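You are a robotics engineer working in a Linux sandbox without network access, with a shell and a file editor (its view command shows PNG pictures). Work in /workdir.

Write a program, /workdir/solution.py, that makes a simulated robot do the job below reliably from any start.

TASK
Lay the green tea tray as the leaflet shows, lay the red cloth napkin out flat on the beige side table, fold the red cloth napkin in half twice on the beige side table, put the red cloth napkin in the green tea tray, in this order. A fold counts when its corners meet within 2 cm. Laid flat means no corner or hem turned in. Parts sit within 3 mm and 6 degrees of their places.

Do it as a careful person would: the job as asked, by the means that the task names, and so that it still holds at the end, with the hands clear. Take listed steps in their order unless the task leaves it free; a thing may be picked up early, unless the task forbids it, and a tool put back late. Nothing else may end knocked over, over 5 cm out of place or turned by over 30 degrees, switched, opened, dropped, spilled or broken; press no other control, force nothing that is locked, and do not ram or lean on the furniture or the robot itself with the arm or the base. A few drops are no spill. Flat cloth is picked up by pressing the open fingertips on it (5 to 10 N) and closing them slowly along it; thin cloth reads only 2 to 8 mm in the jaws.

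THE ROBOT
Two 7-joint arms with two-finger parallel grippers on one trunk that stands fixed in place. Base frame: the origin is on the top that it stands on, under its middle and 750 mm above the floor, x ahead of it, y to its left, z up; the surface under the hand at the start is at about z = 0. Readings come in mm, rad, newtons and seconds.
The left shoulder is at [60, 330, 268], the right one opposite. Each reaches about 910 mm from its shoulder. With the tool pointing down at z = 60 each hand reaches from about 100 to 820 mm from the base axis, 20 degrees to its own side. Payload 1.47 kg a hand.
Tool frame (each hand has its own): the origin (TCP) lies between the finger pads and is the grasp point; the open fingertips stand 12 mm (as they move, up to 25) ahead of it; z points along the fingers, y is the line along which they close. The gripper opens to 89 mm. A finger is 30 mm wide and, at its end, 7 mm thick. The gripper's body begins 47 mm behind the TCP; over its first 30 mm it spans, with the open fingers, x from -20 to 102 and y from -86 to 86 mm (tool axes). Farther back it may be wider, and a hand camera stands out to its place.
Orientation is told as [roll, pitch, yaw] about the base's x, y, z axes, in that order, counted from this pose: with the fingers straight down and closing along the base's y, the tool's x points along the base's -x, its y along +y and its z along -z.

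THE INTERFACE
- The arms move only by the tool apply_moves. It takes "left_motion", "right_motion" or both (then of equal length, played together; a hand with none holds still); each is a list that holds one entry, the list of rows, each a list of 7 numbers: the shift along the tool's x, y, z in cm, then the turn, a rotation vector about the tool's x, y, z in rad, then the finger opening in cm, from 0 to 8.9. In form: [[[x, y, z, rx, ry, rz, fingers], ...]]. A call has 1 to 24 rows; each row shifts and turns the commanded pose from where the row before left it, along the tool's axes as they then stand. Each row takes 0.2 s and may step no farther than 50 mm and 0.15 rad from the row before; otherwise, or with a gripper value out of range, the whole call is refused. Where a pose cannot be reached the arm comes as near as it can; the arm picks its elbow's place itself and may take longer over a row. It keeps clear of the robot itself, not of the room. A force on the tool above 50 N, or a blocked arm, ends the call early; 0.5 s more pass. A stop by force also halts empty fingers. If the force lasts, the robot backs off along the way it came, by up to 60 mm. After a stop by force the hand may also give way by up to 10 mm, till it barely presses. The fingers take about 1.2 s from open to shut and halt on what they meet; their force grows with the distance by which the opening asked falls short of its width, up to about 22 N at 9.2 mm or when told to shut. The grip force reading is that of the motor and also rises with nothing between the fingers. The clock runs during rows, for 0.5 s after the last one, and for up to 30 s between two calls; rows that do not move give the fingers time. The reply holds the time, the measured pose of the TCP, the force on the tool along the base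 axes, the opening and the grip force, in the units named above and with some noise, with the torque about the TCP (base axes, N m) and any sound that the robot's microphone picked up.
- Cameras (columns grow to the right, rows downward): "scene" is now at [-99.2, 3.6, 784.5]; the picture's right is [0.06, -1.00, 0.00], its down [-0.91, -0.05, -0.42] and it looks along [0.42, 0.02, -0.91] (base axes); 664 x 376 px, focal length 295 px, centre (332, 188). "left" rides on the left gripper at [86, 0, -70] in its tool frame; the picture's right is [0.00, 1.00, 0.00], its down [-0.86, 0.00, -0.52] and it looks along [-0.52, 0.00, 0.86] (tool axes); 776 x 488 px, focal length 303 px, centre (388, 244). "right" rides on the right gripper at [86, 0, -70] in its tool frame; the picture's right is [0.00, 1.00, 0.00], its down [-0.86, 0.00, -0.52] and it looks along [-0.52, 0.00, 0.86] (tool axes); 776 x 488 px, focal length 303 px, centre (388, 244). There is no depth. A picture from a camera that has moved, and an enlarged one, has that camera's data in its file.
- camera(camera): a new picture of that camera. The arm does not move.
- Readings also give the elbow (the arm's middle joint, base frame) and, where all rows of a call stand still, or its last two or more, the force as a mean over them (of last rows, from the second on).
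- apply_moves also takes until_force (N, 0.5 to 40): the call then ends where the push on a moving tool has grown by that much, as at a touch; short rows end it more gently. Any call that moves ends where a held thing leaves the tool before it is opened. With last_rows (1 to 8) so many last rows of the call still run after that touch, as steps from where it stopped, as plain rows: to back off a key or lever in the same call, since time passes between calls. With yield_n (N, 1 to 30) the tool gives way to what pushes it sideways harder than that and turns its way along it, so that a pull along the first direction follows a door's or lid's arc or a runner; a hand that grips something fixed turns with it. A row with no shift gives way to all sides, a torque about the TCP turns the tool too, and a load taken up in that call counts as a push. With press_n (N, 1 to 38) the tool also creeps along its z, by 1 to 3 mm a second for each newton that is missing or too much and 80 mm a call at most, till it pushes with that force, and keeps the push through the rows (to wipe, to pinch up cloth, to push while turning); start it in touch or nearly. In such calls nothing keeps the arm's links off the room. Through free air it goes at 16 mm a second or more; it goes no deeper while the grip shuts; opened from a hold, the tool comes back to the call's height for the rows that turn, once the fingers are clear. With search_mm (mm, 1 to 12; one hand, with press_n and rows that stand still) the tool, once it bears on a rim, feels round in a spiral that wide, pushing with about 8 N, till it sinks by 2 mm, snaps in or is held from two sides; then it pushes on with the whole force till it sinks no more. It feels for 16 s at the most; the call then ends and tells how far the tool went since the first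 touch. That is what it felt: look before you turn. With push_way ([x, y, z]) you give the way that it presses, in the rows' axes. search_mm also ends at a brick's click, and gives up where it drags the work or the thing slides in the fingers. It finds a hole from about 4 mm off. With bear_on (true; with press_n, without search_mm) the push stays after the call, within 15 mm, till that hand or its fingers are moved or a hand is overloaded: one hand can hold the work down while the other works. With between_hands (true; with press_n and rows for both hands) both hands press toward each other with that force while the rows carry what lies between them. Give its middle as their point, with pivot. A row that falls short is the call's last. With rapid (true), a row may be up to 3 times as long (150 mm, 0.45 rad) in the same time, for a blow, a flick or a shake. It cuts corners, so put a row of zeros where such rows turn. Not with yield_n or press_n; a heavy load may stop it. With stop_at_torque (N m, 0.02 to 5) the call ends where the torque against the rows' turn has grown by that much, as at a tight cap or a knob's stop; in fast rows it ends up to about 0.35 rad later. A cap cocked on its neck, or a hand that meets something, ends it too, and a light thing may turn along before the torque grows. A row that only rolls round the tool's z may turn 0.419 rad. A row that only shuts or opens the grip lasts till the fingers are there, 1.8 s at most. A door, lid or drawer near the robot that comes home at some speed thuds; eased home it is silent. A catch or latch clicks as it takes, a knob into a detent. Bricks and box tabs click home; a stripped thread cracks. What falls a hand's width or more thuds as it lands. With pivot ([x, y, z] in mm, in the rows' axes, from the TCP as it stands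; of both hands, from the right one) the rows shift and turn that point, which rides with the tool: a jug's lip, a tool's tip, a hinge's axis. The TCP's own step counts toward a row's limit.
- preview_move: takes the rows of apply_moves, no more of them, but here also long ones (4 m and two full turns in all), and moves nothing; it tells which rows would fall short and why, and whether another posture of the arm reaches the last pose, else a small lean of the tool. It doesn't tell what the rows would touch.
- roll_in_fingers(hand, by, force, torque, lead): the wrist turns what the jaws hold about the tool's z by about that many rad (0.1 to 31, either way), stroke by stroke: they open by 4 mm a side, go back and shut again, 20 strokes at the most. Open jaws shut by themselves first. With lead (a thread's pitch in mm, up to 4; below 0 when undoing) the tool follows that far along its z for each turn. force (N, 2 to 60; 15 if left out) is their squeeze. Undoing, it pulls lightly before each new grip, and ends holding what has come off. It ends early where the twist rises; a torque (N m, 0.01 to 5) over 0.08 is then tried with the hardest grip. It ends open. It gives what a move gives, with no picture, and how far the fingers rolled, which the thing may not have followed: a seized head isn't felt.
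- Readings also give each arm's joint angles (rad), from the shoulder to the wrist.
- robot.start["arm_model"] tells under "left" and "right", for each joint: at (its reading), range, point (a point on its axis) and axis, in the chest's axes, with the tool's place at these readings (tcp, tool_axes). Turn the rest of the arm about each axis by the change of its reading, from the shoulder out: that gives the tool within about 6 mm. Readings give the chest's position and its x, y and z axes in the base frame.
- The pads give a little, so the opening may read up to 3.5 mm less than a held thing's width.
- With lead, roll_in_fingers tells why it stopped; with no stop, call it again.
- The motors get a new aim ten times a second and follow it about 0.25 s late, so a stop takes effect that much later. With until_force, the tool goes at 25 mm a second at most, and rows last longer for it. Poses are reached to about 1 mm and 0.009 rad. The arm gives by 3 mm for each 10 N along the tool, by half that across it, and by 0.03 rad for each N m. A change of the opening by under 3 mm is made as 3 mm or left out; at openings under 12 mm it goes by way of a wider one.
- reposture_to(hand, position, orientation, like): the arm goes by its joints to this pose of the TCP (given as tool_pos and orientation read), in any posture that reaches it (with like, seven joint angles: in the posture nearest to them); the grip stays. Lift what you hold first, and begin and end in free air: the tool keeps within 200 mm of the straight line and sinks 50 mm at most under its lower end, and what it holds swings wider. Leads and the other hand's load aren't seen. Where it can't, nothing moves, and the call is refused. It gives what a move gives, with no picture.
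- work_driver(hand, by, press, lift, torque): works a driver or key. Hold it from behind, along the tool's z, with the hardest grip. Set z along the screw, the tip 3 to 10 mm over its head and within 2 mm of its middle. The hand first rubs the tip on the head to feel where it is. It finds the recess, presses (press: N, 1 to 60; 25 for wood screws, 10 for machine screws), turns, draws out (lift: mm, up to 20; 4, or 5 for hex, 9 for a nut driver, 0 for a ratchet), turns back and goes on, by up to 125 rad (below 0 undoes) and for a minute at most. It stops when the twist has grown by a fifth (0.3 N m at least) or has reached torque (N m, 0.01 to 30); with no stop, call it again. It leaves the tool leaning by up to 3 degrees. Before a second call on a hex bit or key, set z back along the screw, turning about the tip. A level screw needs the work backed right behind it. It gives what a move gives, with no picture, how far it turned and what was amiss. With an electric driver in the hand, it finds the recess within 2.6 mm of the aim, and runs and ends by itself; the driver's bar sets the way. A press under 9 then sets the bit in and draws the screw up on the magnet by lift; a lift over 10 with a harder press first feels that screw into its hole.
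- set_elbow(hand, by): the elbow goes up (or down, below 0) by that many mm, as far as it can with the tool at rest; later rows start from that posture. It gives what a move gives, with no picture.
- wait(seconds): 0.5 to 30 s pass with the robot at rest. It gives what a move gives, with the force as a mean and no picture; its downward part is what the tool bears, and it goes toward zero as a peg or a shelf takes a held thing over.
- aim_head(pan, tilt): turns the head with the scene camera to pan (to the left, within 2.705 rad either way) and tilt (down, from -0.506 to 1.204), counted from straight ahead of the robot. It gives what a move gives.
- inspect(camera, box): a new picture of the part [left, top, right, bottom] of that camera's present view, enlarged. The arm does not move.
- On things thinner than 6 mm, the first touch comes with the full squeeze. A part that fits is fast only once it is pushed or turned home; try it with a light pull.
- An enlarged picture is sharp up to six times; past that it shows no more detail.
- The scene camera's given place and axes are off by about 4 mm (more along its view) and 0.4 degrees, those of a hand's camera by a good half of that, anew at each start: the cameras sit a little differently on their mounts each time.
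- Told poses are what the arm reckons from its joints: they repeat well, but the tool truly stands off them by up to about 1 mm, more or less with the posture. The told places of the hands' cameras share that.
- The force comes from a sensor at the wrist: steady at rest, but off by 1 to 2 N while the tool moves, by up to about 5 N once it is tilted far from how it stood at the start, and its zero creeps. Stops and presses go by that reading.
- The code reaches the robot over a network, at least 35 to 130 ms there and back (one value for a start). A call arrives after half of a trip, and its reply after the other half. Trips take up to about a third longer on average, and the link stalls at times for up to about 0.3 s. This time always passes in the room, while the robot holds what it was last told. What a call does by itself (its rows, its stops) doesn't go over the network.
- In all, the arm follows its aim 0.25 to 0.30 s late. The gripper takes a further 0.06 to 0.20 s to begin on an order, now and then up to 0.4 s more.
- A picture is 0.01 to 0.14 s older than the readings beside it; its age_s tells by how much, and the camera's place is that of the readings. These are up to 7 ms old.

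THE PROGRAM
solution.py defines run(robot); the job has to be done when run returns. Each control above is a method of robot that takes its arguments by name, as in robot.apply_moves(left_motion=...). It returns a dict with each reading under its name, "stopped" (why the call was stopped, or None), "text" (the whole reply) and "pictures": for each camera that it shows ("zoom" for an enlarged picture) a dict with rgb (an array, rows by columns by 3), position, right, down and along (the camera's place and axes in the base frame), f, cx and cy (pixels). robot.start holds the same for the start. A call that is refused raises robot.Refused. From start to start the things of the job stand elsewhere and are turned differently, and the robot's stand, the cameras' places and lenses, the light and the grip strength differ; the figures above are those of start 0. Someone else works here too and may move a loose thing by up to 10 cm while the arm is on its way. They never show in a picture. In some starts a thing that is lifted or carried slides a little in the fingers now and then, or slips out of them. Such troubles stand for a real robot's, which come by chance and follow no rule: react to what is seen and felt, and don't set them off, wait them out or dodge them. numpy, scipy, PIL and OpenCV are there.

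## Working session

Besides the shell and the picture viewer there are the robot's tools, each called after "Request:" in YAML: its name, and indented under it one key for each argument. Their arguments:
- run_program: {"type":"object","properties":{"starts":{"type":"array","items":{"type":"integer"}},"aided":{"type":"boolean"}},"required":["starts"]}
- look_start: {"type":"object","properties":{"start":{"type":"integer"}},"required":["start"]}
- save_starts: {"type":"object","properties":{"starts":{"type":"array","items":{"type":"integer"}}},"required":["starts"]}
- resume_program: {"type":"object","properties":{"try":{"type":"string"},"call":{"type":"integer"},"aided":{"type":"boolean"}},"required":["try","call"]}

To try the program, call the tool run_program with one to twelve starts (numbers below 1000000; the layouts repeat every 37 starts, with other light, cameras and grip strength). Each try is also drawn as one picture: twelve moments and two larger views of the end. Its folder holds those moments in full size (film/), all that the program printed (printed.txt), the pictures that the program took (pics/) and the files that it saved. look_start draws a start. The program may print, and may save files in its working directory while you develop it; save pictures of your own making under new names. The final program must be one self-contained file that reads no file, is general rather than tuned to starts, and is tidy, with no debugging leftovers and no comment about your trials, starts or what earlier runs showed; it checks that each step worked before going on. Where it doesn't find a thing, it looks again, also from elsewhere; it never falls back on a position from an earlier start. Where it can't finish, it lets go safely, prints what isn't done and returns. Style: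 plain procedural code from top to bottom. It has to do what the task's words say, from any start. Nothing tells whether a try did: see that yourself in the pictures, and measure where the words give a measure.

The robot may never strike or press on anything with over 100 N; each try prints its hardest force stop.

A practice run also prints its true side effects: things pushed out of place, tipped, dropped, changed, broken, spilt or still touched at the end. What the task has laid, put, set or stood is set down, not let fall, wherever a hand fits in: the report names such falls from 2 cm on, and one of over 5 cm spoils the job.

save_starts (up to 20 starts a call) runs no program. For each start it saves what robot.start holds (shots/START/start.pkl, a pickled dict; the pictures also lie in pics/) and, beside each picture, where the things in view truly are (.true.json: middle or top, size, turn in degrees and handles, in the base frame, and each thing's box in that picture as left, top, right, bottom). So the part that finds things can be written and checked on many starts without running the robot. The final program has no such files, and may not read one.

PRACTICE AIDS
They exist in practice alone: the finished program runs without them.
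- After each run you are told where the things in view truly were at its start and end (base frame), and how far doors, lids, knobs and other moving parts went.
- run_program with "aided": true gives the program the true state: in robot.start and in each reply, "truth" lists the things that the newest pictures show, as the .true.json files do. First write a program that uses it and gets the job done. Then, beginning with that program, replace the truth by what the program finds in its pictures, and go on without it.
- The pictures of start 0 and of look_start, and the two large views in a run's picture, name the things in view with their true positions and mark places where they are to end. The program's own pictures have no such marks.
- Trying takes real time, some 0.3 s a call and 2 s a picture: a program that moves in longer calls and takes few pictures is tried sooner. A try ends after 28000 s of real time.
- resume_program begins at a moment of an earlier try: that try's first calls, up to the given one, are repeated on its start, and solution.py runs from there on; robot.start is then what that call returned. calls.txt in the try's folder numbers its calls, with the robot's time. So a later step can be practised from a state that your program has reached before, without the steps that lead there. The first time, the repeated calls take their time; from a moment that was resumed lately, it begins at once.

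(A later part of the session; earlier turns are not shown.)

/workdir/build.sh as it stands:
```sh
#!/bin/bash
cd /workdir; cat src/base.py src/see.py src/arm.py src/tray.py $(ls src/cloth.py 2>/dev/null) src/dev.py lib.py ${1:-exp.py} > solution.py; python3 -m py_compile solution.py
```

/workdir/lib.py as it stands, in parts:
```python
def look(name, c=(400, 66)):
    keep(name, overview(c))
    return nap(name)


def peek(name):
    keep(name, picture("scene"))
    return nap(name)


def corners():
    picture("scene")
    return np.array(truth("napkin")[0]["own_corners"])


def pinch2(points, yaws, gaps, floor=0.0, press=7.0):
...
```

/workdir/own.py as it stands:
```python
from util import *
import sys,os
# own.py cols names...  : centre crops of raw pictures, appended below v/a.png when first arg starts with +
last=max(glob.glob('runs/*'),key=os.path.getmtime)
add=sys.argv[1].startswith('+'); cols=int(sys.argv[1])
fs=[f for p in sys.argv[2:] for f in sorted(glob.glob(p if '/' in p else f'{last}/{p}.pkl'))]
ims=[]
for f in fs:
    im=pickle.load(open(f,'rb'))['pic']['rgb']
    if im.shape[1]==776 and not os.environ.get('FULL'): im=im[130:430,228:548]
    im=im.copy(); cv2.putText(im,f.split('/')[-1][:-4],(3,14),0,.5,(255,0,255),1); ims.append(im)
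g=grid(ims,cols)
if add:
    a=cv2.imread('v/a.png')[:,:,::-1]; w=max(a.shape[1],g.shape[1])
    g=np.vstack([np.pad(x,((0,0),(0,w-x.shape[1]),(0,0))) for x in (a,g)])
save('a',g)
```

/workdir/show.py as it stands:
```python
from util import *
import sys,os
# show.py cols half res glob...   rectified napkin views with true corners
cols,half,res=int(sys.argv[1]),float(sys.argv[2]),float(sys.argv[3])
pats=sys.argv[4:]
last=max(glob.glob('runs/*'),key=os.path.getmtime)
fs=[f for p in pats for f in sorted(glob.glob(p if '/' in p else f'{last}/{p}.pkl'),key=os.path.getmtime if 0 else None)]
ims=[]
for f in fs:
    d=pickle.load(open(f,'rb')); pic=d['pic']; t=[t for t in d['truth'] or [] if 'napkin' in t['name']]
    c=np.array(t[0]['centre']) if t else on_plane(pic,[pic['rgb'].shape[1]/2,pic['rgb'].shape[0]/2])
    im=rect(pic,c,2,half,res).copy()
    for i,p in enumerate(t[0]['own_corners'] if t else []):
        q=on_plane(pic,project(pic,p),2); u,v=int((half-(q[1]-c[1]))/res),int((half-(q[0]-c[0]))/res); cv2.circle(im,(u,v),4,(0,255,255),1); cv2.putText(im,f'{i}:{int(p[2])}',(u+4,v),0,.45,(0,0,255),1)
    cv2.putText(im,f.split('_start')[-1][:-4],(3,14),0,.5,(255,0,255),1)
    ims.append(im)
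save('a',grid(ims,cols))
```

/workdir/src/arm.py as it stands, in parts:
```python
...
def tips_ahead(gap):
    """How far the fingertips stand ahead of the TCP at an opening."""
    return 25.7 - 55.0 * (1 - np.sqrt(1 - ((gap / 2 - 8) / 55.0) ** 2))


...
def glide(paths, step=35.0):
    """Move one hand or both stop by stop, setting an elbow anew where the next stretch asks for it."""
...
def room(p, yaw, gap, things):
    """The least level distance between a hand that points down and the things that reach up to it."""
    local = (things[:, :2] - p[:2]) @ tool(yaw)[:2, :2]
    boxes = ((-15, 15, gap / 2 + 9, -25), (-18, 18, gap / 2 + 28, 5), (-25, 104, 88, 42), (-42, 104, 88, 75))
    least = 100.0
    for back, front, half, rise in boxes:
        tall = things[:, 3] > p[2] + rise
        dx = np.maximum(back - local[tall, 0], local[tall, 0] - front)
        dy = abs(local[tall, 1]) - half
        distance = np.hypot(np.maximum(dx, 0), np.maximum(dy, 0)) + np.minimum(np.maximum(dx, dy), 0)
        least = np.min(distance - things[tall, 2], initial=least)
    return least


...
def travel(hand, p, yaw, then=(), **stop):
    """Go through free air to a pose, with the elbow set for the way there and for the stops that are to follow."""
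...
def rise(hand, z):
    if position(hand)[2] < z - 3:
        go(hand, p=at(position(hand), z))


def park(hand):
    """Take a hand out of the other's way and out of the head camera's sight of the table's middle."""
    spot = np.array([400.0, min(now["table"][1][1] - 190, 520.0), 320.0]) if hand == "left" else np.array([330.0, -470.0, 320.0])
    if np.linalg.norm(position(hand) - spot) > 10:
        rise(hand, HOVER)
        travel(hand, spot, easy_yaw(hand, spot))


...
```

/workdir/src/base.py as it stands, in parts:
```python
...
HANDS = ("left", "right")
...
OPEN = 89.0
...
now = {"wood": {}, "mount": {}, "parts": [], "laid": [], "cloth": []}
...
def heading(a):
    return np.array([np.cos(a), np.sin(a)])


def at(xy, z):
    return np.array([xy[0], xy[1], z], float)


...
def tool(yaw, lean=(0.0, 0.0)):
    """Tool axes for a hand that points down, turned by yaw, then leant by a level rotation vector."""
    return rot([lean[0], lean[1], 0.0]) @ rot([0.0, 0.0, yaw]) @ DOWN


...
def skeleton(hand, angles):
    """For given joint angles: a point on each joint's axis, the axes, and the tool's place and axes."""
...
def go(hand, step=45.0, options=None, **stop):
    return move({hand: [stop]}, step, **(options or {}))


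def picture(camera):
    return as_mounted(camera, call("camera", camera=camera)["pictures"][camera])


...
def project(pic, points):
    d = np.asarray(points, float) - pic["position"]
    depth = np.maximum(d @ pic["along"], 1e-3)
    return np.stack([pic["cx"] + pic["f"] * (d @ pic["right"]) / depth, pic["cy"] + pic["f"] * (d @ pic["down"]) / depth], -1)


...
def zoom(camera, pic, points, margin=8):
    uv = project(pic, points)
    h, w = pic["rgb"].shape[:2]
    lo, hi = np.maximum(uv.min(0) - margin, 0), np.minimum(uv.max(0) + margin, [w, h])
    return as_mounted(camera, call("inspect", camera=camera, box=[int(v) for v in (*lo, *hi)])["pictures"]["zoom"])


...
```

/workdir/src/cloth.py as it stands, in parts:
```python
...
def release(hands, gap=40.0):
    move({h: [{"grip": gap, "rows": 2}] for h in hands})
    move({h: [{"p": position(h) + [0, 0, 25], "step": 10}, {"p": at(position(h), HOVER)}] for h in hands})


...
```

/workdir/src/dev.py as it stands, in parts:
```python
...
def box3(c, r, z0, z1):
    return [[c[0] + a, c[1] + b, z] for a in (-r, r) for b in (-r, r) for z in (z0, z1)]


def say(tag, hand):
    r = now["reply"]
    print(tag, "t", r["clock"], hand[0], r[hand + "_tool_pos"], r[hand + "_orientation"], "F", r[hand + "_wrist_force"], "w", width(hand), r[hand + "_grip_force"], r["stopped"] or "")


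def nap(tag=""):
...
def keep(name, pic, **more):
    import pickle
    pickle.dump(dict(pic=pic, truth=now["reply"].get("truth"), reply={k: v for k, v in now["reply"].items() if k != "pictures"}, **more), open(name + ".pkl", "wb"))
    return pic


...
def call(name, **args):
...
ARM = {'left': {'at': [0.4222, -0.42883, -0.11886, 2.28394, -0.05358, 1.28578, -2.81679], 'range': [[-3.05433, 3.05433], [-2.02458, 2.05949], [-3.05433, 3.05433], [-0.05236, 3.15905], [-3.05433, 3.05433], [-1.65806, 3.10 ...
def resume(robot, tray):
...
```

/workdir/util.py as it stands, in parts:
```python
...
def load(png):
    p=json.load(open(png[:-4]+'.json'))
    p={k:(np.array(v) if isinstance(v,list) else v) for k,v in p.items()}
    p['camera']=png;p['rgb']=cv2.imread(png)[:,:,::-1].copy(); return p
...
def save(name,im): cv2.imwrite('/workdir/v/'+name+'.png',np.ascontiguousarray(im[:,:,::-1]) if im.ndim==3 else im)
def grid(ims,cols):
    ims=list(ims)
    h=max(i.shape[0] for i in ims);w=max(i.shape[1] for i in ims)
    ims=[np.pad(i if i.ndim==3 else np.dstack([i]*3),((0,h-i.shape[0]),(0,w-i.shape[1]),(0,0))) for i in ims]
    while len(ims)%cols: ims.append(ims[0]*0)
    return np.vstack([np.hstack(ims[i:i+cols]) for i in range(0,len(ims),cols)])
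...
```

View /workdir/v/a.png

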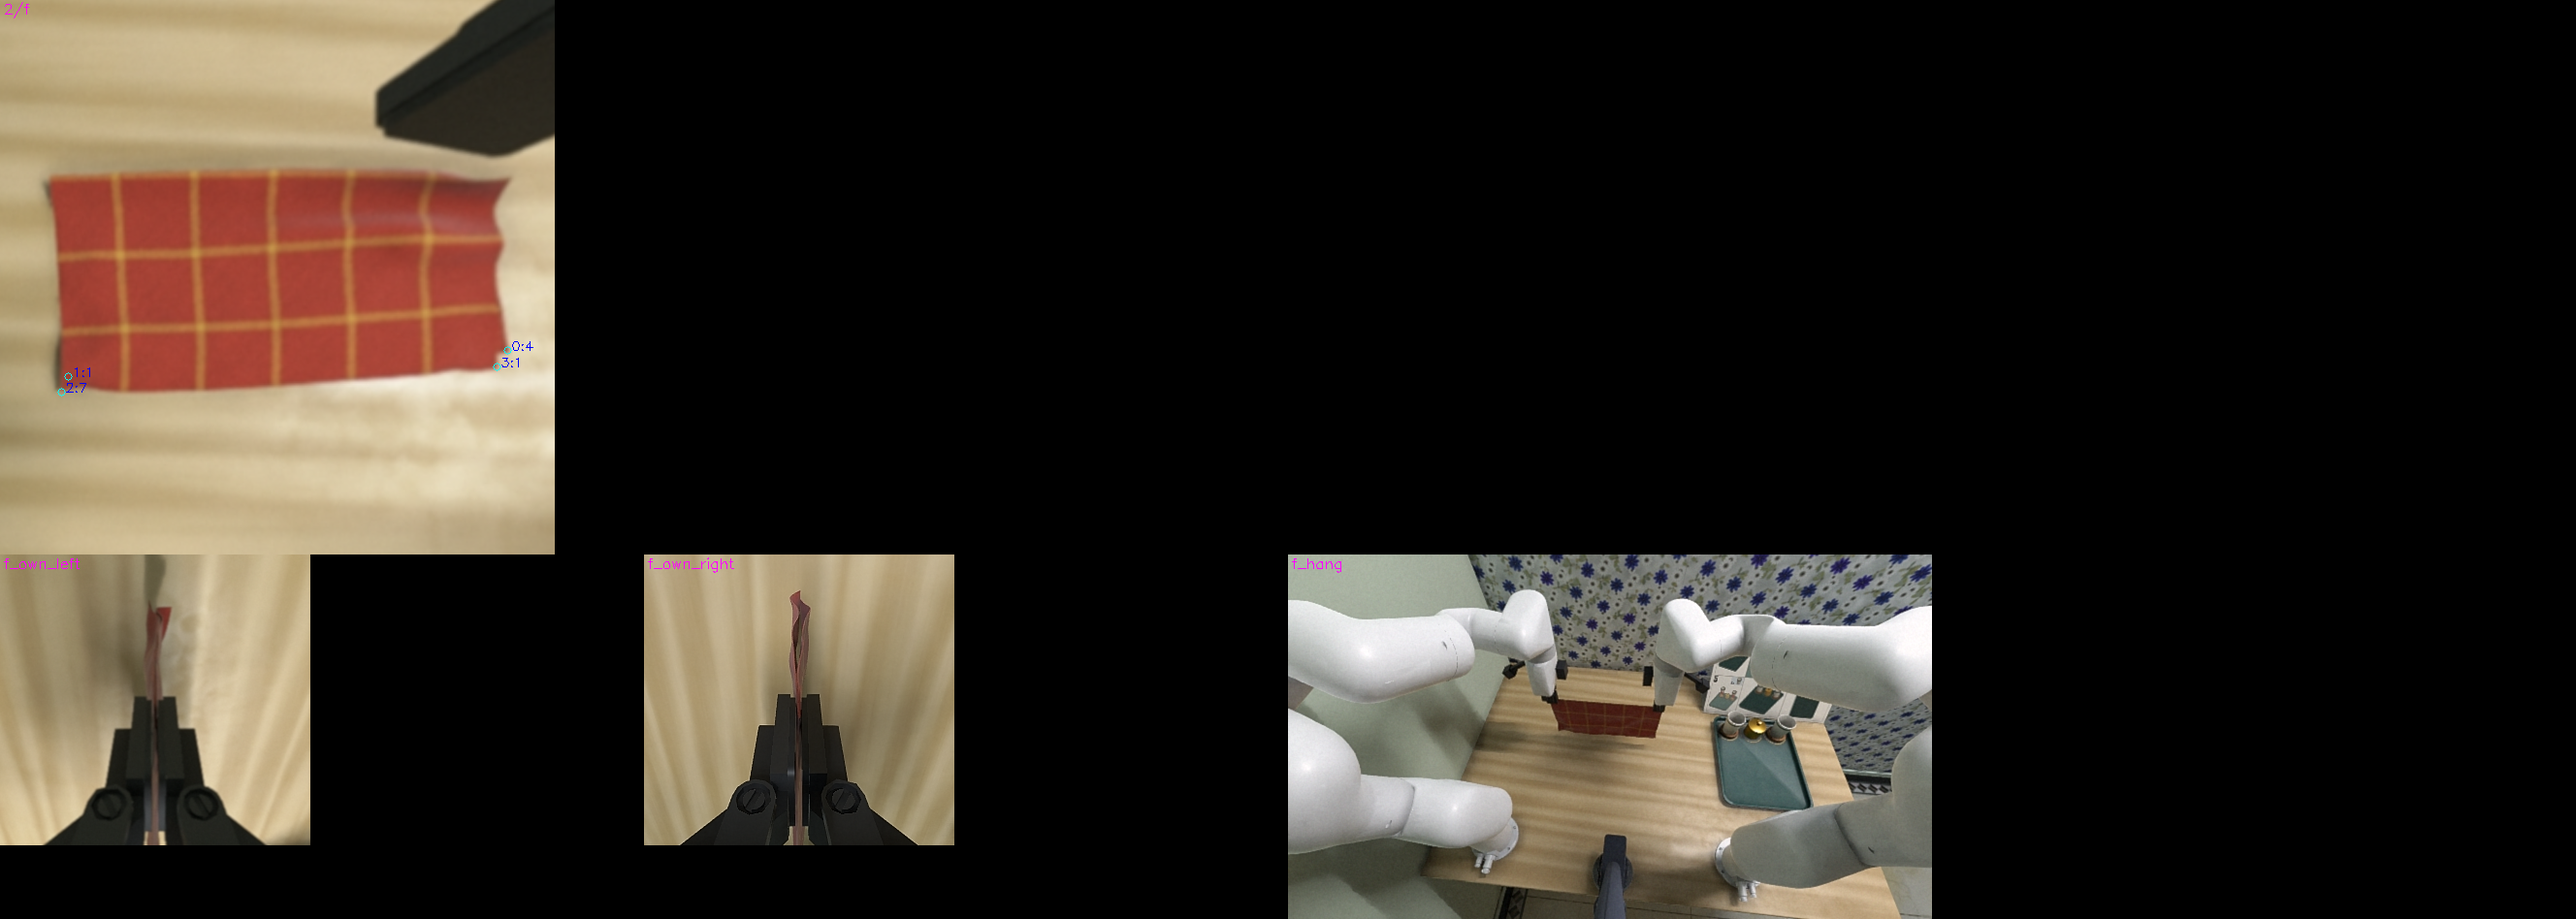

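```bash
cd /workdir
cat > exp.py <<'EOF'

def run(robot):
    resume(robot, (372, -434))
    call("aim_head", pan=0.1, tilt=1.0)
    park("left")
    p = np.array([486.0, 57.0])
    pinch2({"right": p}, {"right": np.pi}, {"right": 46.0}, press=9.0)
    glide({"right": [{"p": at(p, 120)}]}, 25)
    keep("g_own1", picture("right"))
    glide({"right": [{"p": [400, 40, 215], "turn": -np.pi / 2}]}, 25)
    keep("g_own2", picture("right"))
    keep("g_hang", zoom("scene", picture("scene"), box3((400, 40), 120, 20, 220)))
    nap("hang")
    glide({"right": [{"p": [x, 40, z]} for x, z in ((390, 190), (430, 150), (490, 70), (530, 38), (545, 33))]}, 25)
    peek("g_laid")
    release(["right"], 30.0)
    c = look("g")
    print(now["reply"]["clock"])
EOF
./build.sh; sed -i 's/^    im=im.copy();/    im=cv2.resize(im,None,fx=300\/im.shape[0],fy=300\/im.shape[0],interpolation=cv2.INTER_AREA);/' own.py; python3 - <<'EOF'
s=open('/workdir/own.py').read()
s=s.replace("g=grid(ims,cols)","rows=[np.hstack(ims[i:i+cols]) for i in range(0,len(ims),cols)]; g=grid(rows,1)")
open('/workdir/own.py','w').write(s)
EOF
```

```text
(no output)
```

Request:
resume_program:
  try: "runs/024_start2"
  call: 418
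  aided: true

```text
start 2: the program ran to its end; ended at 733 s after 26 calls; force stops 0; side effects: none; picture: runs/025_start2/film.png
truly, at the start (base frame, mm): wooden cup holder middle [394.0, 416.0, 8.0], turned -95.0 degrees; white tea beaker middle [663.0, 183.0, 38.0], turned -81.0 degrees; wooden cup holder middle [434.0, 253.0, 8.0], turned -144.0 degrees; white tea beaker middle [650.0, 344.0, 38.0], turned 70.0 degrees; brass sugar pot middle [401.0, 145.0, 24.0], turned -94.0 degrees; sugar pot lid middle [567.0, 171.0, 15.0], turned -111.0 degrees; red cloth napkin middle [244.0, 211.0, 25.0], its own corners [[282.0, 228.0, 1.0], [317.0, 132.0, 1.0], [291.0, 229.0, 40.0], [139.0, 255.0, 2.0]], 19% lying open; beige side table top [347.0, -104.0, 0.0], turned -90.0 degrees; tea tray top [372.0, -434.0, 4.0], turned -90.0 degrees; green tea tray middle [372.0, -434.0, 10.0], turned -90.0 degrees
truly, at the end (base frame, mm): wooden cup holder middle [479.0, -356.0, 12.0], turned -35.0 degrees; white tea beaker middle [481.0, -513.0, 47.0], turned 13.0 degrees; wooden cup holder middle [480.0, -513.0, 12.0], turned -64.0 degrees; white tea beaker middle [480.0, -355.0, 47.0], turned 142.0 degrees; brass sugar pot middle [480.0, -434.0, 28.0], turned 172.0 degrees; sugar pot lid middle [480.0, -434.0, 60.0], turned 156.0 degrees; red cloth napkin middle [488.0, 46.0, 10.0], its own corners [[425.0, 130.0, 7.0], [441.0, 125.0, 7.0], [451.0, 134.0, 12.0], [415.0, 112.0, 1.0]], 25% lying open; beige side table top [347.0, -104.0, 0.0], turned -90.0 degrees; tea tray top [373.0, -434.0, 4.0], turned -90.0 degrees; green tea tray middle [373.0, -434.0, 10.0], turned -90.0 degrees; tea tray leaflet middle [649.0, -489.0, 133.0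], turned -91.0 degrees
pinched {'right': (2.3, 23.0, [483.7, 55.6, 36.7])} 713.5
hang nap [[385, 119, 54], [396, 119, 60], [407, 134, 65], [395, 102, 57]] top 211.0 open 0.1 {}
g_laid nap [[426, 130, 7], [442, 125, 7], [452, 134, 12], [416, 111, 1]] top 43.0 open 0.23 {}
g nap [[425, 130, 7], [441, 125, 7], [451, 134, 12], [415, 112, 1]] top 32.0 open 0.25 {}
732.6
```

```bash
cd /workdir && python3 show.py 1 140 0.7 'g' && python3 own.py +4 'g_own*' g_hang; tail -2 $(ls -dt runs/* | head -1)/calls.txt; cat $(ls -dt runs/* | head -1)/log.txt
```

```text
443 732.6 s apply_moves
444 732.7 s cameracat: runs/025_start2/log.txt: No such file or directory
```

View /workdir/v/a.png

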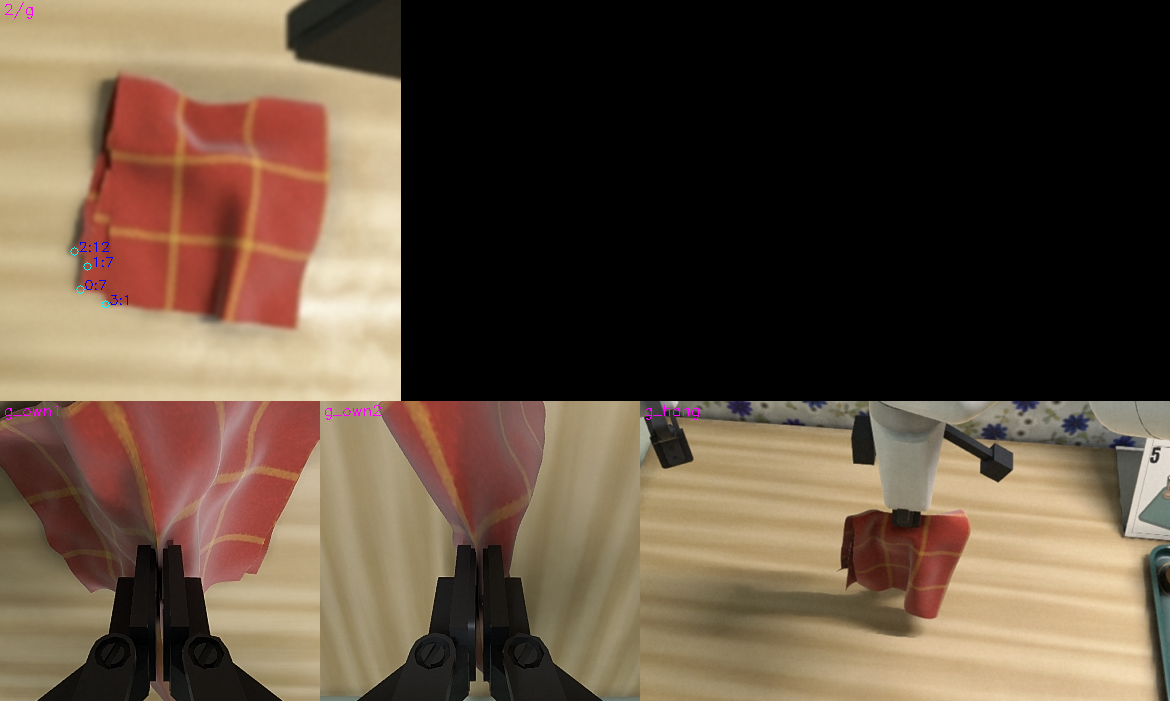

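```bash
cd /workdir && cat > exp.py <<'EOF'

def test(tag, p, gap, press, yaw=0.0):
    pinch2({"right": p}, {"right": yaw}, {"right": gap}, press=press)
    go("right", p=at(p, 75), step=15)
    say(tag, "right")
    keep(tag + "_own", call("inspect", camera="right", box=[268, 150, 508, 350])["pictures"]["zoom"])
    keep(tag + "_sc", zoom("scene", picture("scene"), box3(p, 60, 0, 60)))
    nap(tag)
    go("right", p=at(p, 28), step=15)
    go("right", p=at(p, 20), step=3, options={"until_force": 3.0})
    go("right", grip=gap, rows=6, options={"press_n": 4.0})
    go("right", p=at(p, 90))


def run(robot):
    resume(robot, (372, -434))
    call("aim_head", pan=0.1, tilt=1.0)
    park("left")
    test("h1", np.array([428.0, 57.0]), 40.0, 7.0)
    test("h2", np.array([432.0, 0.0]), 56.0, 10.0)
    test("h3", np.array([424.0, 120.0]), 40.0, 14.0)
    print(now["reply"]["clock"])
EOF
./build.sh
```

```text
(no output)
```

Request:
resume_program:
  try: "runs/024_start2"
  call: 418
  aided: true

```text
start 2: the program ran to its end; ended at 774 s after 48 calls; force stops 0; side effects: none; picture: runs/026_start2/film.png
truly, at the start (base frame, mm): wooden cup holder middle [394.0, 416.0, 8.0], turned -95.0 degrees; white tea beaker middle [663.0, 183.0, 38.0], turned -81.0 degrees; wooden cup holder middle [434.0, 253.0, 8.0], turned -144.0 degrees; white tea beaker middle [650.0, 344.0, 38.0], turned 70.0 degrees; brass sugar pot middle [401.0, 145.0, 24.0], turned -94.0 degrees; sugar pot lid middle [567.0, 171.0, 15.0], turned -111.0 degrees; red cloth napkin middle [244.0, 211.0, 25.0], its own corners [[282.0, 228.0, 1.0], [317.0, 132.0, 1.0], [291.0, 229.0, 40.0], [139.0, 255.0, 2.0]], 19% lying open; beige side table top [347.0, -104.0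, 0.0], turned -90.0 degrees; tea tray top [372.0, -434.0, 4.0], turned -90.0 degrees; green tea tray middle [372.0, -434.0, 10.0], turned -90.0 degrees
truly, at the end (base frame, mm): wooden cup holder middle [479.0, -356.0, 12.0], turned -35.0 degrees; red cloth napkin middle [467.0, 61.0, 5.0], its own corners [[424.0, -103.0, 8.0], [398.0, 204.0, 1.0], [361.0, 167.0, 4.0], [386.0, -15.0, 1.0]], 47% lying open; beige side table top [347.0, -104.0, 0.0], turned -90.0 degrees; tea tray top [373.0, -434.0, 4.0], turned -90.0 degrees
pinched {'right': (2.3, 4.5, [426.7, 56.2, 37.4])} 717.3
h1 t 718.5 r [428.0, 56.5, 74.8] [-0.002, -0.007, 0.002] F [0.3, -0.4, 0.4] w 2.3 4.1 
h1 nap [[428, -100, 6], [408, 202, 1], [378, 175, 1], [393, -57, 1]] top 65.0 open 0.48 {}
pinched {'right': (2.3, 8.9, [429.9, -1.8, 35.4])} 741.5
h2 t 742.7 r [432.3, -0.3, 75.3] [-0.002, 0.0, -0.003] F [0.5, -0.2, -0.2] w 2.3 8.1 
h2 nap [[415, -91, 7], [395, 191, 1], [360, 163, 3], [393, 11, 14]] top 75.0 open 0.46 {}
pinched {'right': (1.9, 7.2, [420.9, 117.0, 30.9])} 765.8
h3 t 767.0 r [424.5, 119.8, 75.1] [0.003, 0.003, -0.003] F [0.5, -0.1, 0.0] w 1.9 6.8 
h3 nap [[424, -103, 7], [399, 193, 1], [385, 161, 41], [386, -15, 1]] top 65.0 open 0.43 {}
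773.8
```

```bash
cd /workdir && FULL=1 python3 own.py 3 'h?_own' 'h?_sc'; cat $(ls -dt runs/* | head -1)/log.txt
```

```text
cat: runs/026_start2/log.txt: No such file or directory
```

View /workdir/v/a.png

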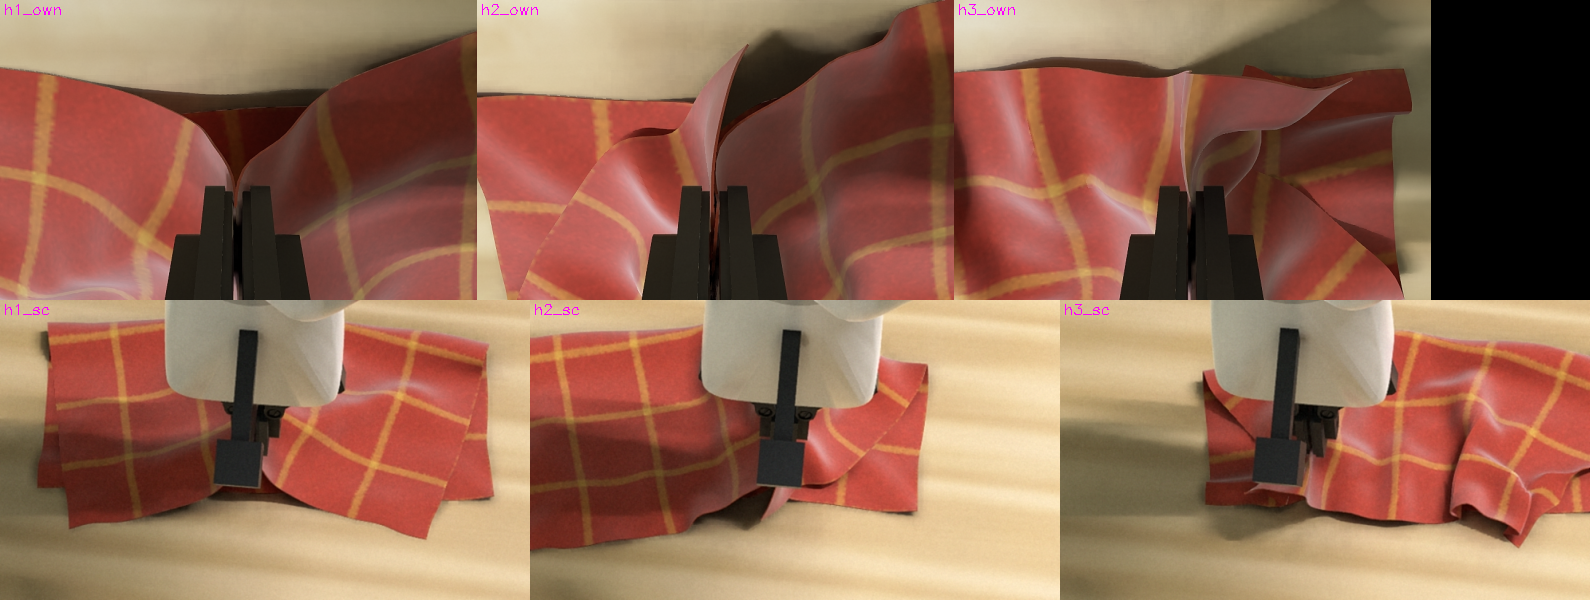

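```bash
cd /workdir
cat >> lib.py <<'EOF'

def own(name, h, box=(238, 130, 538, 370)):
    keep(name, call("inspect", camera=h, box=list(box))["pictures"]["zoom"])


def plough(tag, h, p, yaw, gap, thick=0.0, press=5.0):
    """thick > 0: the finger on the tool's -y side stands on cloth that thick"""
    axis = tool(yaw)[:2, 0]
    lean = lambda g: -axis * thick / (max(g, 14) + 7)
    rise(h, 80)
    travel(h, at(p, 80), yaw, then=[{"p": at(p, 27)}], grip=gap, lean=lean(gap))
    go(h, p=at(p, tips_ahead(gap) + 12), step=25)
    go(h, p=at(p, tips_ahead(gap) - 6), step=3, options={"until_force": 3.0})
    go(h, rows=3, options={"press_n": press})
    print(tag, "torque", now["reply"][h + "_torque"])
    own(tag + "0", h)
    for k, g in enumerate((0.66 * gap, 0.33 * gap)):
        go(h, grip=g, lean=lean(g), rows=4, options={"press_n": press})
        say(tag, h)
        print(tag, "torque", now["reply"][h + "_torque"])
        own(tag + str(k + 1), h)
    go(h, grip=0.0, rows=1, options={"press_n": press})
    go(h, p=at(p, 70), step=12, lean=(0, 0))
    say(tag, h)
    own(tag + "3", h)
    keep(tag + "4", zoom("scene", picture("scene"), box3(p, 60, 0, 60)))
    nap(tag)

EOF
cat > exp.py <<'EOF'

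def run(robot):
    resume(robot, (372, -434))
    call("aim_head", pan=0.1, tilt=1.0)
    a = np.radians(-45)
    p = np.array([410.0, 210.0]) + 14 * heading(a)
    plough("i", "left", p, a + np.pi, 66.0)
    go("left", p=at(p, 30), step=15)
    release(["left"], 50.0)
    park("left")
    c = corners()
    print(tool(np.pi)[:, 1])
    plough("j", "right", np.array([490.0, c[0][1] + 12]), np.pi, 50.0, 3.5)
    print(now["reply"]["clock"])
EOF
./build.sh; python3 -c "
from util import *
ax=tool(np.pi)[:2,0]; R=tool(np.pi,-ax*0.07); print(R[:,1])"
```

```text
[-0.   -1.    0.07]
```

```bash
cd /workdir && sed -i 's/lean = lambda g: -axis/lean = lambda g: axis/' lib.py && ./build.sh
```

```text
(no output)
```

Request:
resume_program:
  try: "runs/024_start2"
  call: 418
  aided: true

```text
start 2: the program ran to its end; ended at 735 s after 35 calls; force stops 0; side effects: cloth napkin is still touched; picture: runs/027_start2/film.png
truly, at the start (base frame, mm): wooden cup holder middle [394.0, 416.0, 8.0], turned -95.0 degrees; white tea beaker middle [663.0, 183.0, 38.0], turned -81.0 degrees; wooden cup holder middle [434.0, 253.0, 8.0], turned -144.0 degrees; white tea beaker middle [650.0, 344.0, 38.0], turned 70.0 degrees; brass sugar pot middle [401.0, 145.0, 24.0], turned -94.0 degrees; sugar pot lid middle [567.0, 171.0, 15.0], turned -111.0 degrees; red cloth napkin middle [244.0, 211.0, 25.0], its own corners [[282.0, 228.0, 1.0], [317.0, 132.0, 1.0], [291.0, 229.0, 40.0], [139.0, 255.0, 2.0]], 19% lying open; beige side table top [347.0, -104.0, 0.0], turned -90.0 degrees; tea tray top [372.0, -434.0, 4.0], turned -90.0 degrees; green tea tray middle [372.0, -434.0, 10.0], turned -90.0 degrees
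truly, at the end (base frame, mm): wooden cup holder middle [479.0, -356.0, 12.0], turned -35.0 degrees; white tea beaker middle [481.0, -513.0, 47.0], turned 13.0 degrees; wooden cup holder middle [480.0, -513.0, 12.0], turned -64.0 degrees; white tea beaker middle [480.0, -355.0, 47.0], turned 142.0 degrees; brass sugar pot middle [480.0, -434.0, 28.0], turned 172.0 degrees; sugar pot lid middle [480.0, -434.0, 60.0], turned 156.0 degrees; red cloth napkin middle [482.0, 74.0, 6.0], its own corners [[422.0, -86.0, 8.0], [419.0, 221.0, 1.0], [409.0, 225.0, 22.0], [420.0, -78.0, 5.0]], 46% lying open; beige side table top [347.0, -104.0, 0.0], turned -90.0 degrees; tea tray top [373.0, -434.0, 4.0], turned -90.0 degrees; green tea tray middle [373.0, -434.0, 10.0], turned -90.0 degrees; tea tray leaflet middle [649.0, -489.0, 133.0], turned -91.0 degrees
i torque [-0.25, 0.08, -0.03]
i t 701.5 l [421.9, 197.9, 24.0] [0.003, 0.009, 2.353] F [-0.7, -0.8, 6.8] w 44.8 2.3 
i torque [-0.31, 0.02, 0.02]
i t 703.0 l [421.8, 198.1, 26.4] [-0.009, -0.005, 2.358] F [-1.1, -0.9, 6.0] w 20.1 0.8 
i torque [-0.19, 0.01, -0.01]
i t 710.1 l [418.5, 201.3, 67.6] [0.005, -0.005, 2.354] F [0.1, 0.3, -0.5] w 3.0 4.4 
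i nap [[422, -86, 5], [415, 207, 51], [408, 213, 63], [404, -73, 1]] top 68.0 open 0.44 {}
[-0. -1.  0.]
j torque [-0.24, 0.13, -0.02]
j t 728.9 r [491.6, -75.1, 26.7] [-0.089, 0.003, 3.138] F [1.1, -2.5, 4.8] w 33.8 1.0 
j torque [-0.16, 0.07, 0.06]
j t 730.4 r [490.9, -75.1, 26.8] [-0.147, 0.0, 3.14] F [1.0, -2.5, 4.6] w 16.7 0.9 
j torque [-0.08, 0.05, 0.05]
j t 734.5 r [489.8, -73.6, 67.8] [-0.003, 0.002, 3.14] F [0.5, 0.0, 0.0] w 0.8 23.1 
j nap [[422, -86, 8], [419, 221, 1], [409, 225, 22], [420, -78, 5]] top 47.0 open 0.46 {}
734.5
```

```bash
cd /workdir && FULL=1 python3 own.py 5 'i?' 'j?'; cat $(ls -dt runs/* | head -1)/log.txt
```

```text
715 elbow left 11.9 23.22 [419.2 200.  140.2] [ 0.26 -0.16  0.09  2.48  0.02  0.82 -0.46] [ 0.12 -0.17  0.22  2.48  0.05  0.82 -0.48]
```

View /workdir/v/a.png

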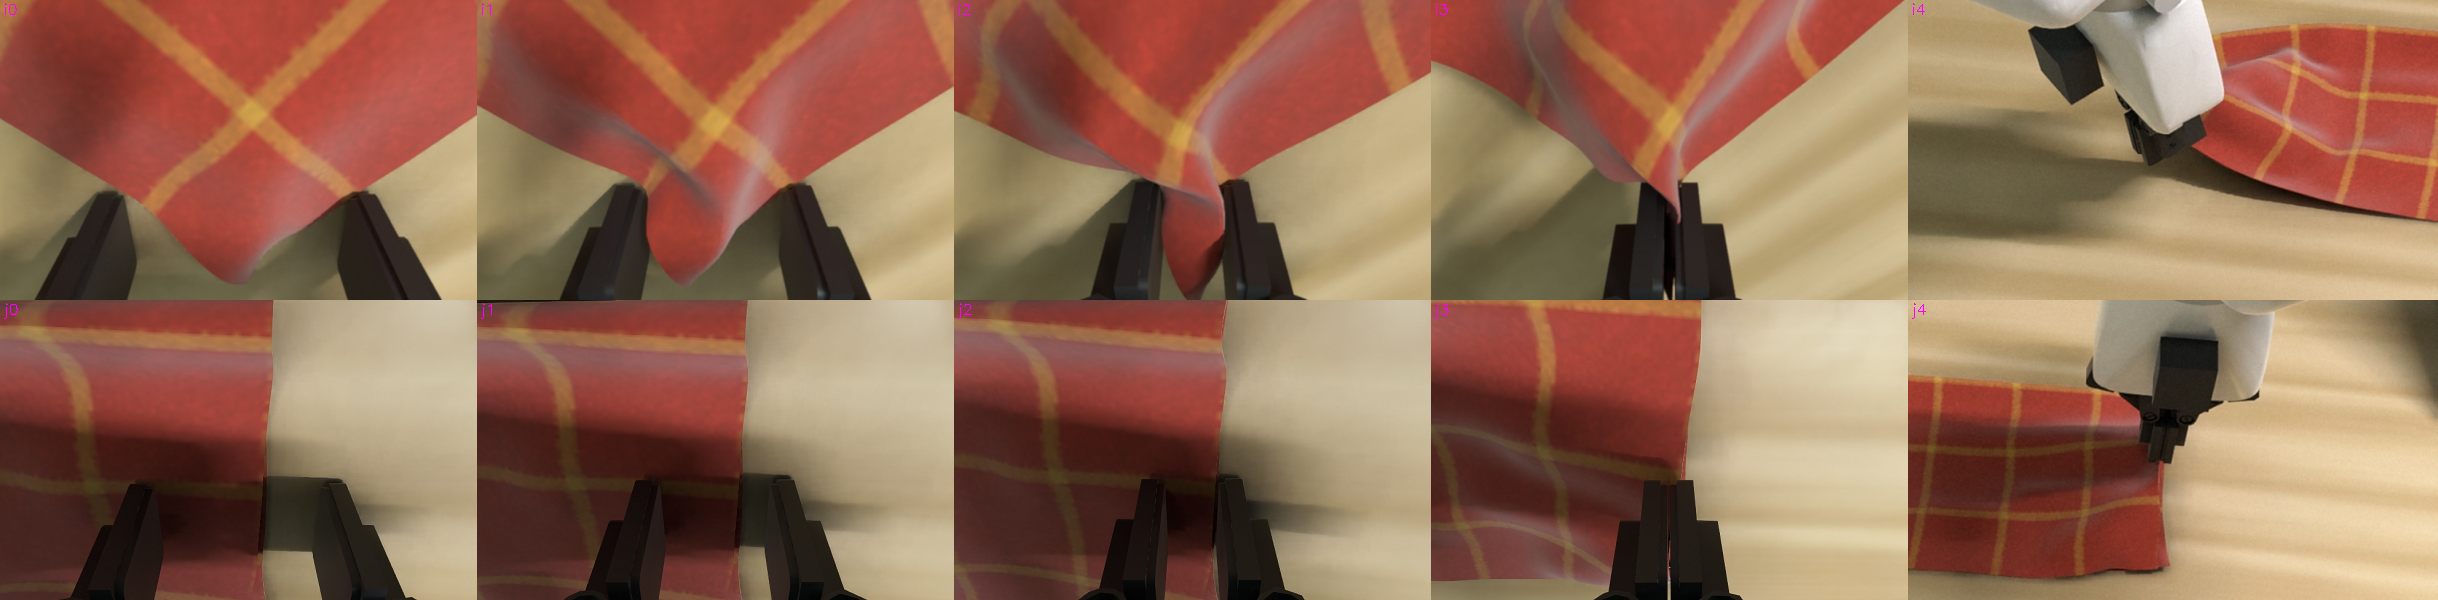

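```bash
cd /workdir
cat > t9.py <<'EOF'
from util import *
import re
src=open('src/dev.py').read(); exec(re.search(r'^ARM = .*$',src,re.M).group(0))
now.update(arm=ARM,chest=np.array([0,0,268.]))
def balls(hand, angles, gap=40.0):
    points, pivots, tcp, axes = skeleton(hand, angles)
    wrist = tcp - 262 * axes[:, 2]
    bend = points[5] - 270 * pivots[4] * np.sign((points[5] - points[3]) @ pivots[4])
    limbs = [(points[1], points[3], 55), (points[3], bend, 55), (bend, points[5], 48), (points[5], wrist, 52), (wrist, tcp - 170 * axes[:, 2], 42)]
    rows = [(*p, r) for a, b, r in limbs for p in np.linspace(a, b, int(np.linalg.norm(b - a) / 30) + 2)]
    parts = [(0, y, z, 39) for y in (-26, 0, 26) for z in (-105, -140)] + [(86, 0, -78, 26), (60, 0, -125, 16)]
    parts += [(0, s * (gap / 2 + y), z, r) for s in (-1, 1) for y, z, r in ((22, -55, 22), (10, -25, 18), (0, 10, 16))]
    return np.array(rows + [(*(tcp + axes @ p[:3]), p[3]) for p in parts])
ims=[]
for f in ('runs/024_start2/f_hang.pkl','runs/022_start2/d1_laid.pkl'):
    d=pickle.load(open(f,'rb')); pic=d['pic']; im=cv2.resize(pic['rgb'],None,fx=2,fy=2)
    for h in HANDS:
        q=np.array(d['reply'][h+'_joint angles']); P,A,t,R=skeleton(h,q); print(h,(P-t)@R)
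        for b in balls(h,q,2):
            uv=project(pic,b[:3])*2; r=b[3]*pic['f']*2/((b[:3]-pic['position'])@pic['along'])
            cv2.circle(im,tuple(uv.astype(int)),int(r),(0,160,255),1)
    ims.append(im[:600,200:1150])
save('a',grid(ims,2))
EOF
python3 t9.py
```

```text
left [[ 120.76 -340.13  -51.98]
 [ 120.76 -340.13  -51.98]
 [ 127.05 -444.71 -325.62]
 [ 110.82 -398.32 -343.81]
 [  18.74  -73.57 -246.81]
 [  18.74  -73.57 -246.81]
 [  -0.22   -0.03 -149.8 ]]
right [[ 240.61  340.04  -54.22]
 [ 240.61  340.04  -54.22]
 [ 255.86  385.17 -343.38]
 [ 226.23  342.64 -351.54]
 [  40.26   63.6  -247.08]
 [  40.26   63.6  -247.08]
 [  -0.76   -0.02 -149.8 ]]
left [[-276.7  -427.73 -234.78]
 [-276.7  -427.73 -234.78]
 [-180.   -344.78 -498.64]
 [-155.52 -303.86 -476.89]
 [ -31.48  -69.35 -246.73]
 [ -31.48  -69.35 -246.73]
 [  -0.22   -0.03 -149.8 ]]
right [[-135.56  536.75 -236.56]
 [-135.56  536.75 -236.56]
 [ -93.17  389.76 -486.52]
 [ -82.65  346.27 -459.11]
 [ -17.82   74.1  -246.8 ]
 [ -17.82   74.1  -246.8 ]
 [  -0.76   -0.02 -149.8 ]]
```

View /workdir/v/a.png

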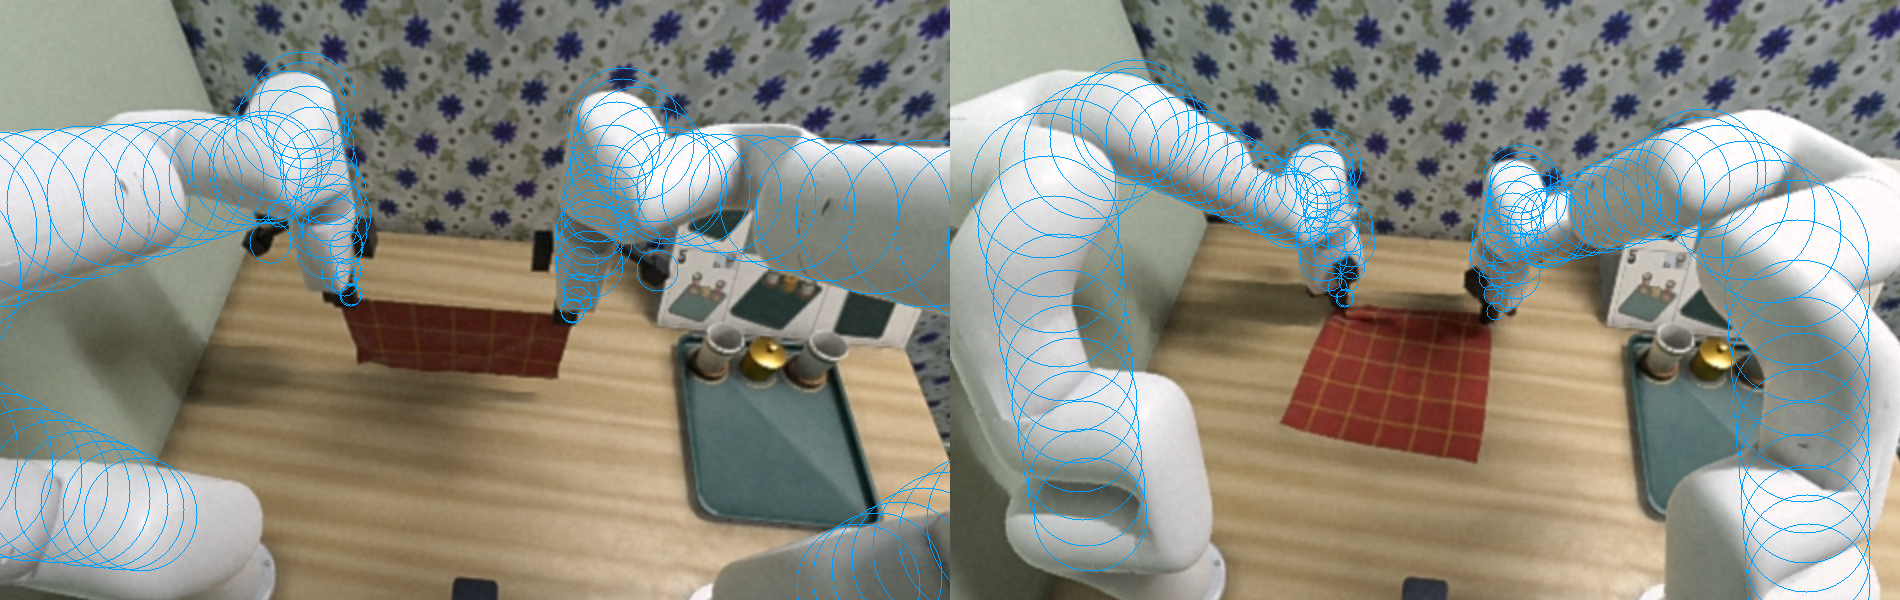

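```bash
cd /workdir && sed -i 's/(-42, 104, 88, 75))/(-42, 104, 88, 75), (-78, 104, 88, 100))/' src/arm.py
cat >> lib.py <<'EOF'

def side(name, h, p, yaw, lean=0.6):
    """a low view of a point"""
    back = tool(yaw)[:2, 0]
    travel(h, at(np.asarray(p) + 130 * back, 90), yaw, lean=lean * np.array([-back[1], back[0]]), grip=OPEN)
    pic = picture(h)
    keep(name, zoom(h, pic, box3(p, 45, 0, 40)))
    nap(name)

EOF
cat > exp.py <<'EOF'

def pat(h, p, yaw, way, press=8.0):
    travel(h, at(p - 20 * way, 90), yaw, grip=0.0)
    go(h, p=at(p - 20 * way, 60))
    go(h, p=at(p, 34), step=6)
    go(h, p=at(p, 20), step=3, options={"until_force": 3.0})
    go(h, rows=10, options={"press_n": press})
    go(h, p=at(p, 90), step=20)


def run(robot):
    resume(robot, (372, -434))
    call("aim_head", pan=0.1, tilt=1.0)
    side("k0", "right", (540, -95), np.pi / 2, 0.3)
    pat("right", np.array([548.0, -92.0]), np.pi / 2, heading(0))
    side("k1", "right", (540, -95), np.pi / 2, 0.3)
    park("right")
    side("k2", "left", (540, 205), -np.pi / 2, 0.3)
    pat("left", np.array([550.0, 200.0]), -np.pi / 2, heading(0))
    side("k3", "left", (540, 205), -np.pi / 2, 0.3)
    look("k")
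    print(now["reply"]["clock"])
EOF
./build.sh; python3 -c "
from util import *
yaw=np.pi/2; back=tool(yaw)[:2,0]; print(back, tool(yaw,0.3*np.array([-back[1],back[0]]))[:,2])"
```

```text
[-0. -1.] [ 0.    0.3  -0.96]
```

Request:
resume_program:
  try: "runs/024_start2"
  call: 418
  aided: true

```text
start 2: the program ran to its end; ended at 729 s after 32 calls; force stops 0; side effects: none; picture: runs/028_start2/film.png
truly, at the start (base frame, mm): wooden cup holder middle [394.0, 416.0, 8.0], turned -95.0 degrees; white tea beaker middle [663.0, 183.0, 38.0], turned -81.0 degrees; wooden cup holder middle [434.0, 253.0, 8.0], turned -144.0 degrees; white tea beaker middle [650.0, 344.0, 38.0], turned 70.0 degrees; brass sugar pot middle [401.0, 145.0, 24.0], turned -94.0 degrees; sugar pot lid middle [567.0, 171.0, 15.0], turned -111.0 degrees; red cloth napkin middle [244.0, 211.0, 25.0], its own corners [[282.0, 228.0, 1.0], [317.0, 132.0, 1.0], [291.0, 229.0, 40.0], [139.0, 255.0, 2.0]], 19% lying open; beige side table top [347.0, -104.0, 0.0], turned -90.0 degrees; tea tray top [372.0, -434.0, 4.0], turned -90.0 degrees; green tea tray middle [372.0, -434.0, 10.0], turned -90.0 degrees
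truly, at the end (base frame, mm): wooden cup holder middle [479.0, -356.0, 12.0], turned -35.0 degrees; white tea beaker middle [481.0, -513.0, 47.0], turned 13.0 degrees; wooden cup holder middle [480.0, -513.0, 12.0], turned -64.0 degrees; white tea beaker middle [480.0, -355.0, 47.0], turned 142.0 degrees; brass sugar pot middle [480.0, -434.0, 28.0], turned 172.0 degrees; sugar pot lid middle [480.0, -434.0, 60.0], turned 156.0 degrees; red cloth napkin middle [493.0, 53.0, 3.0], its own corners [[445.0, -114.0, 3.0], [413.0, 201.0, 1.0], [407.0, 205.0, 4.0], [431.0, -106.0, 1.0]], 49% lying open; beige side table top [347.0, -104.0, 0.0], turned -90.0 degrees; tea tray top [373.0, -434.0, 4.0], turned -90.0 degrees; green tea tray middle [373.0, -434.0, 10.0], turned -90.0 degrees; tea tray leaflet middle [649.0, -489.0, 133.0], turned -91.0 degrees
k0 nap [[435, -108, 4], [416, 208, 1], [405, 212, 7], [423, -102, 1]] top 30.0 open 0.49 {}
k1 nap [[445, -114, 3], [413, 201, 1], [406, 205, 4], [431, -106, 1]] top 23.0 open 0.49 {}
k2 nap [[445, -114, 3], [413, 201, 1], [406, 205, 4], [431, -106, 1]] top 23.0 open 0.49 {}
k3 nap [[445, -114, 3], [413, 201, 1], [407, 205, 4], [431, -106, 1]] top 24.0 open 0.49 {}
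k nap [[445, -114, 3], [413, 201, 1], [407, 205, 4], [431, -106, 1]] top 24.0 open 0.49 {}
728.4
```

```bash
cd /workdir && python3 show.py 1 200 0.8 'k' && FULL=1 python3 own.py +4 'k?'; cat $(ls -dt runs/* | head -1)/log.txt; tail -2 $(ls -dt runs/* | head -1)/calls.txt
```

```text
709 elbow left 12.77 22.89 [399.7  90.9 319.2] [ 0.31 -0.03  0.45  1.8  -0.24  1.61  2.35] [ 0.6  -0.03  0.17  1.8  -0.25  1.61  2.35]
723 elbow left 10.77 22.79 [548.6 200.7  85.8] [ 0.26  0.31 -0.    2.08  0.01  0.75  1.83] [ 0.52  0.32 -0.27  2.08  0.13  0.75  1.74]
449 728.4 s apply_moves
450 728.5 s camera
```

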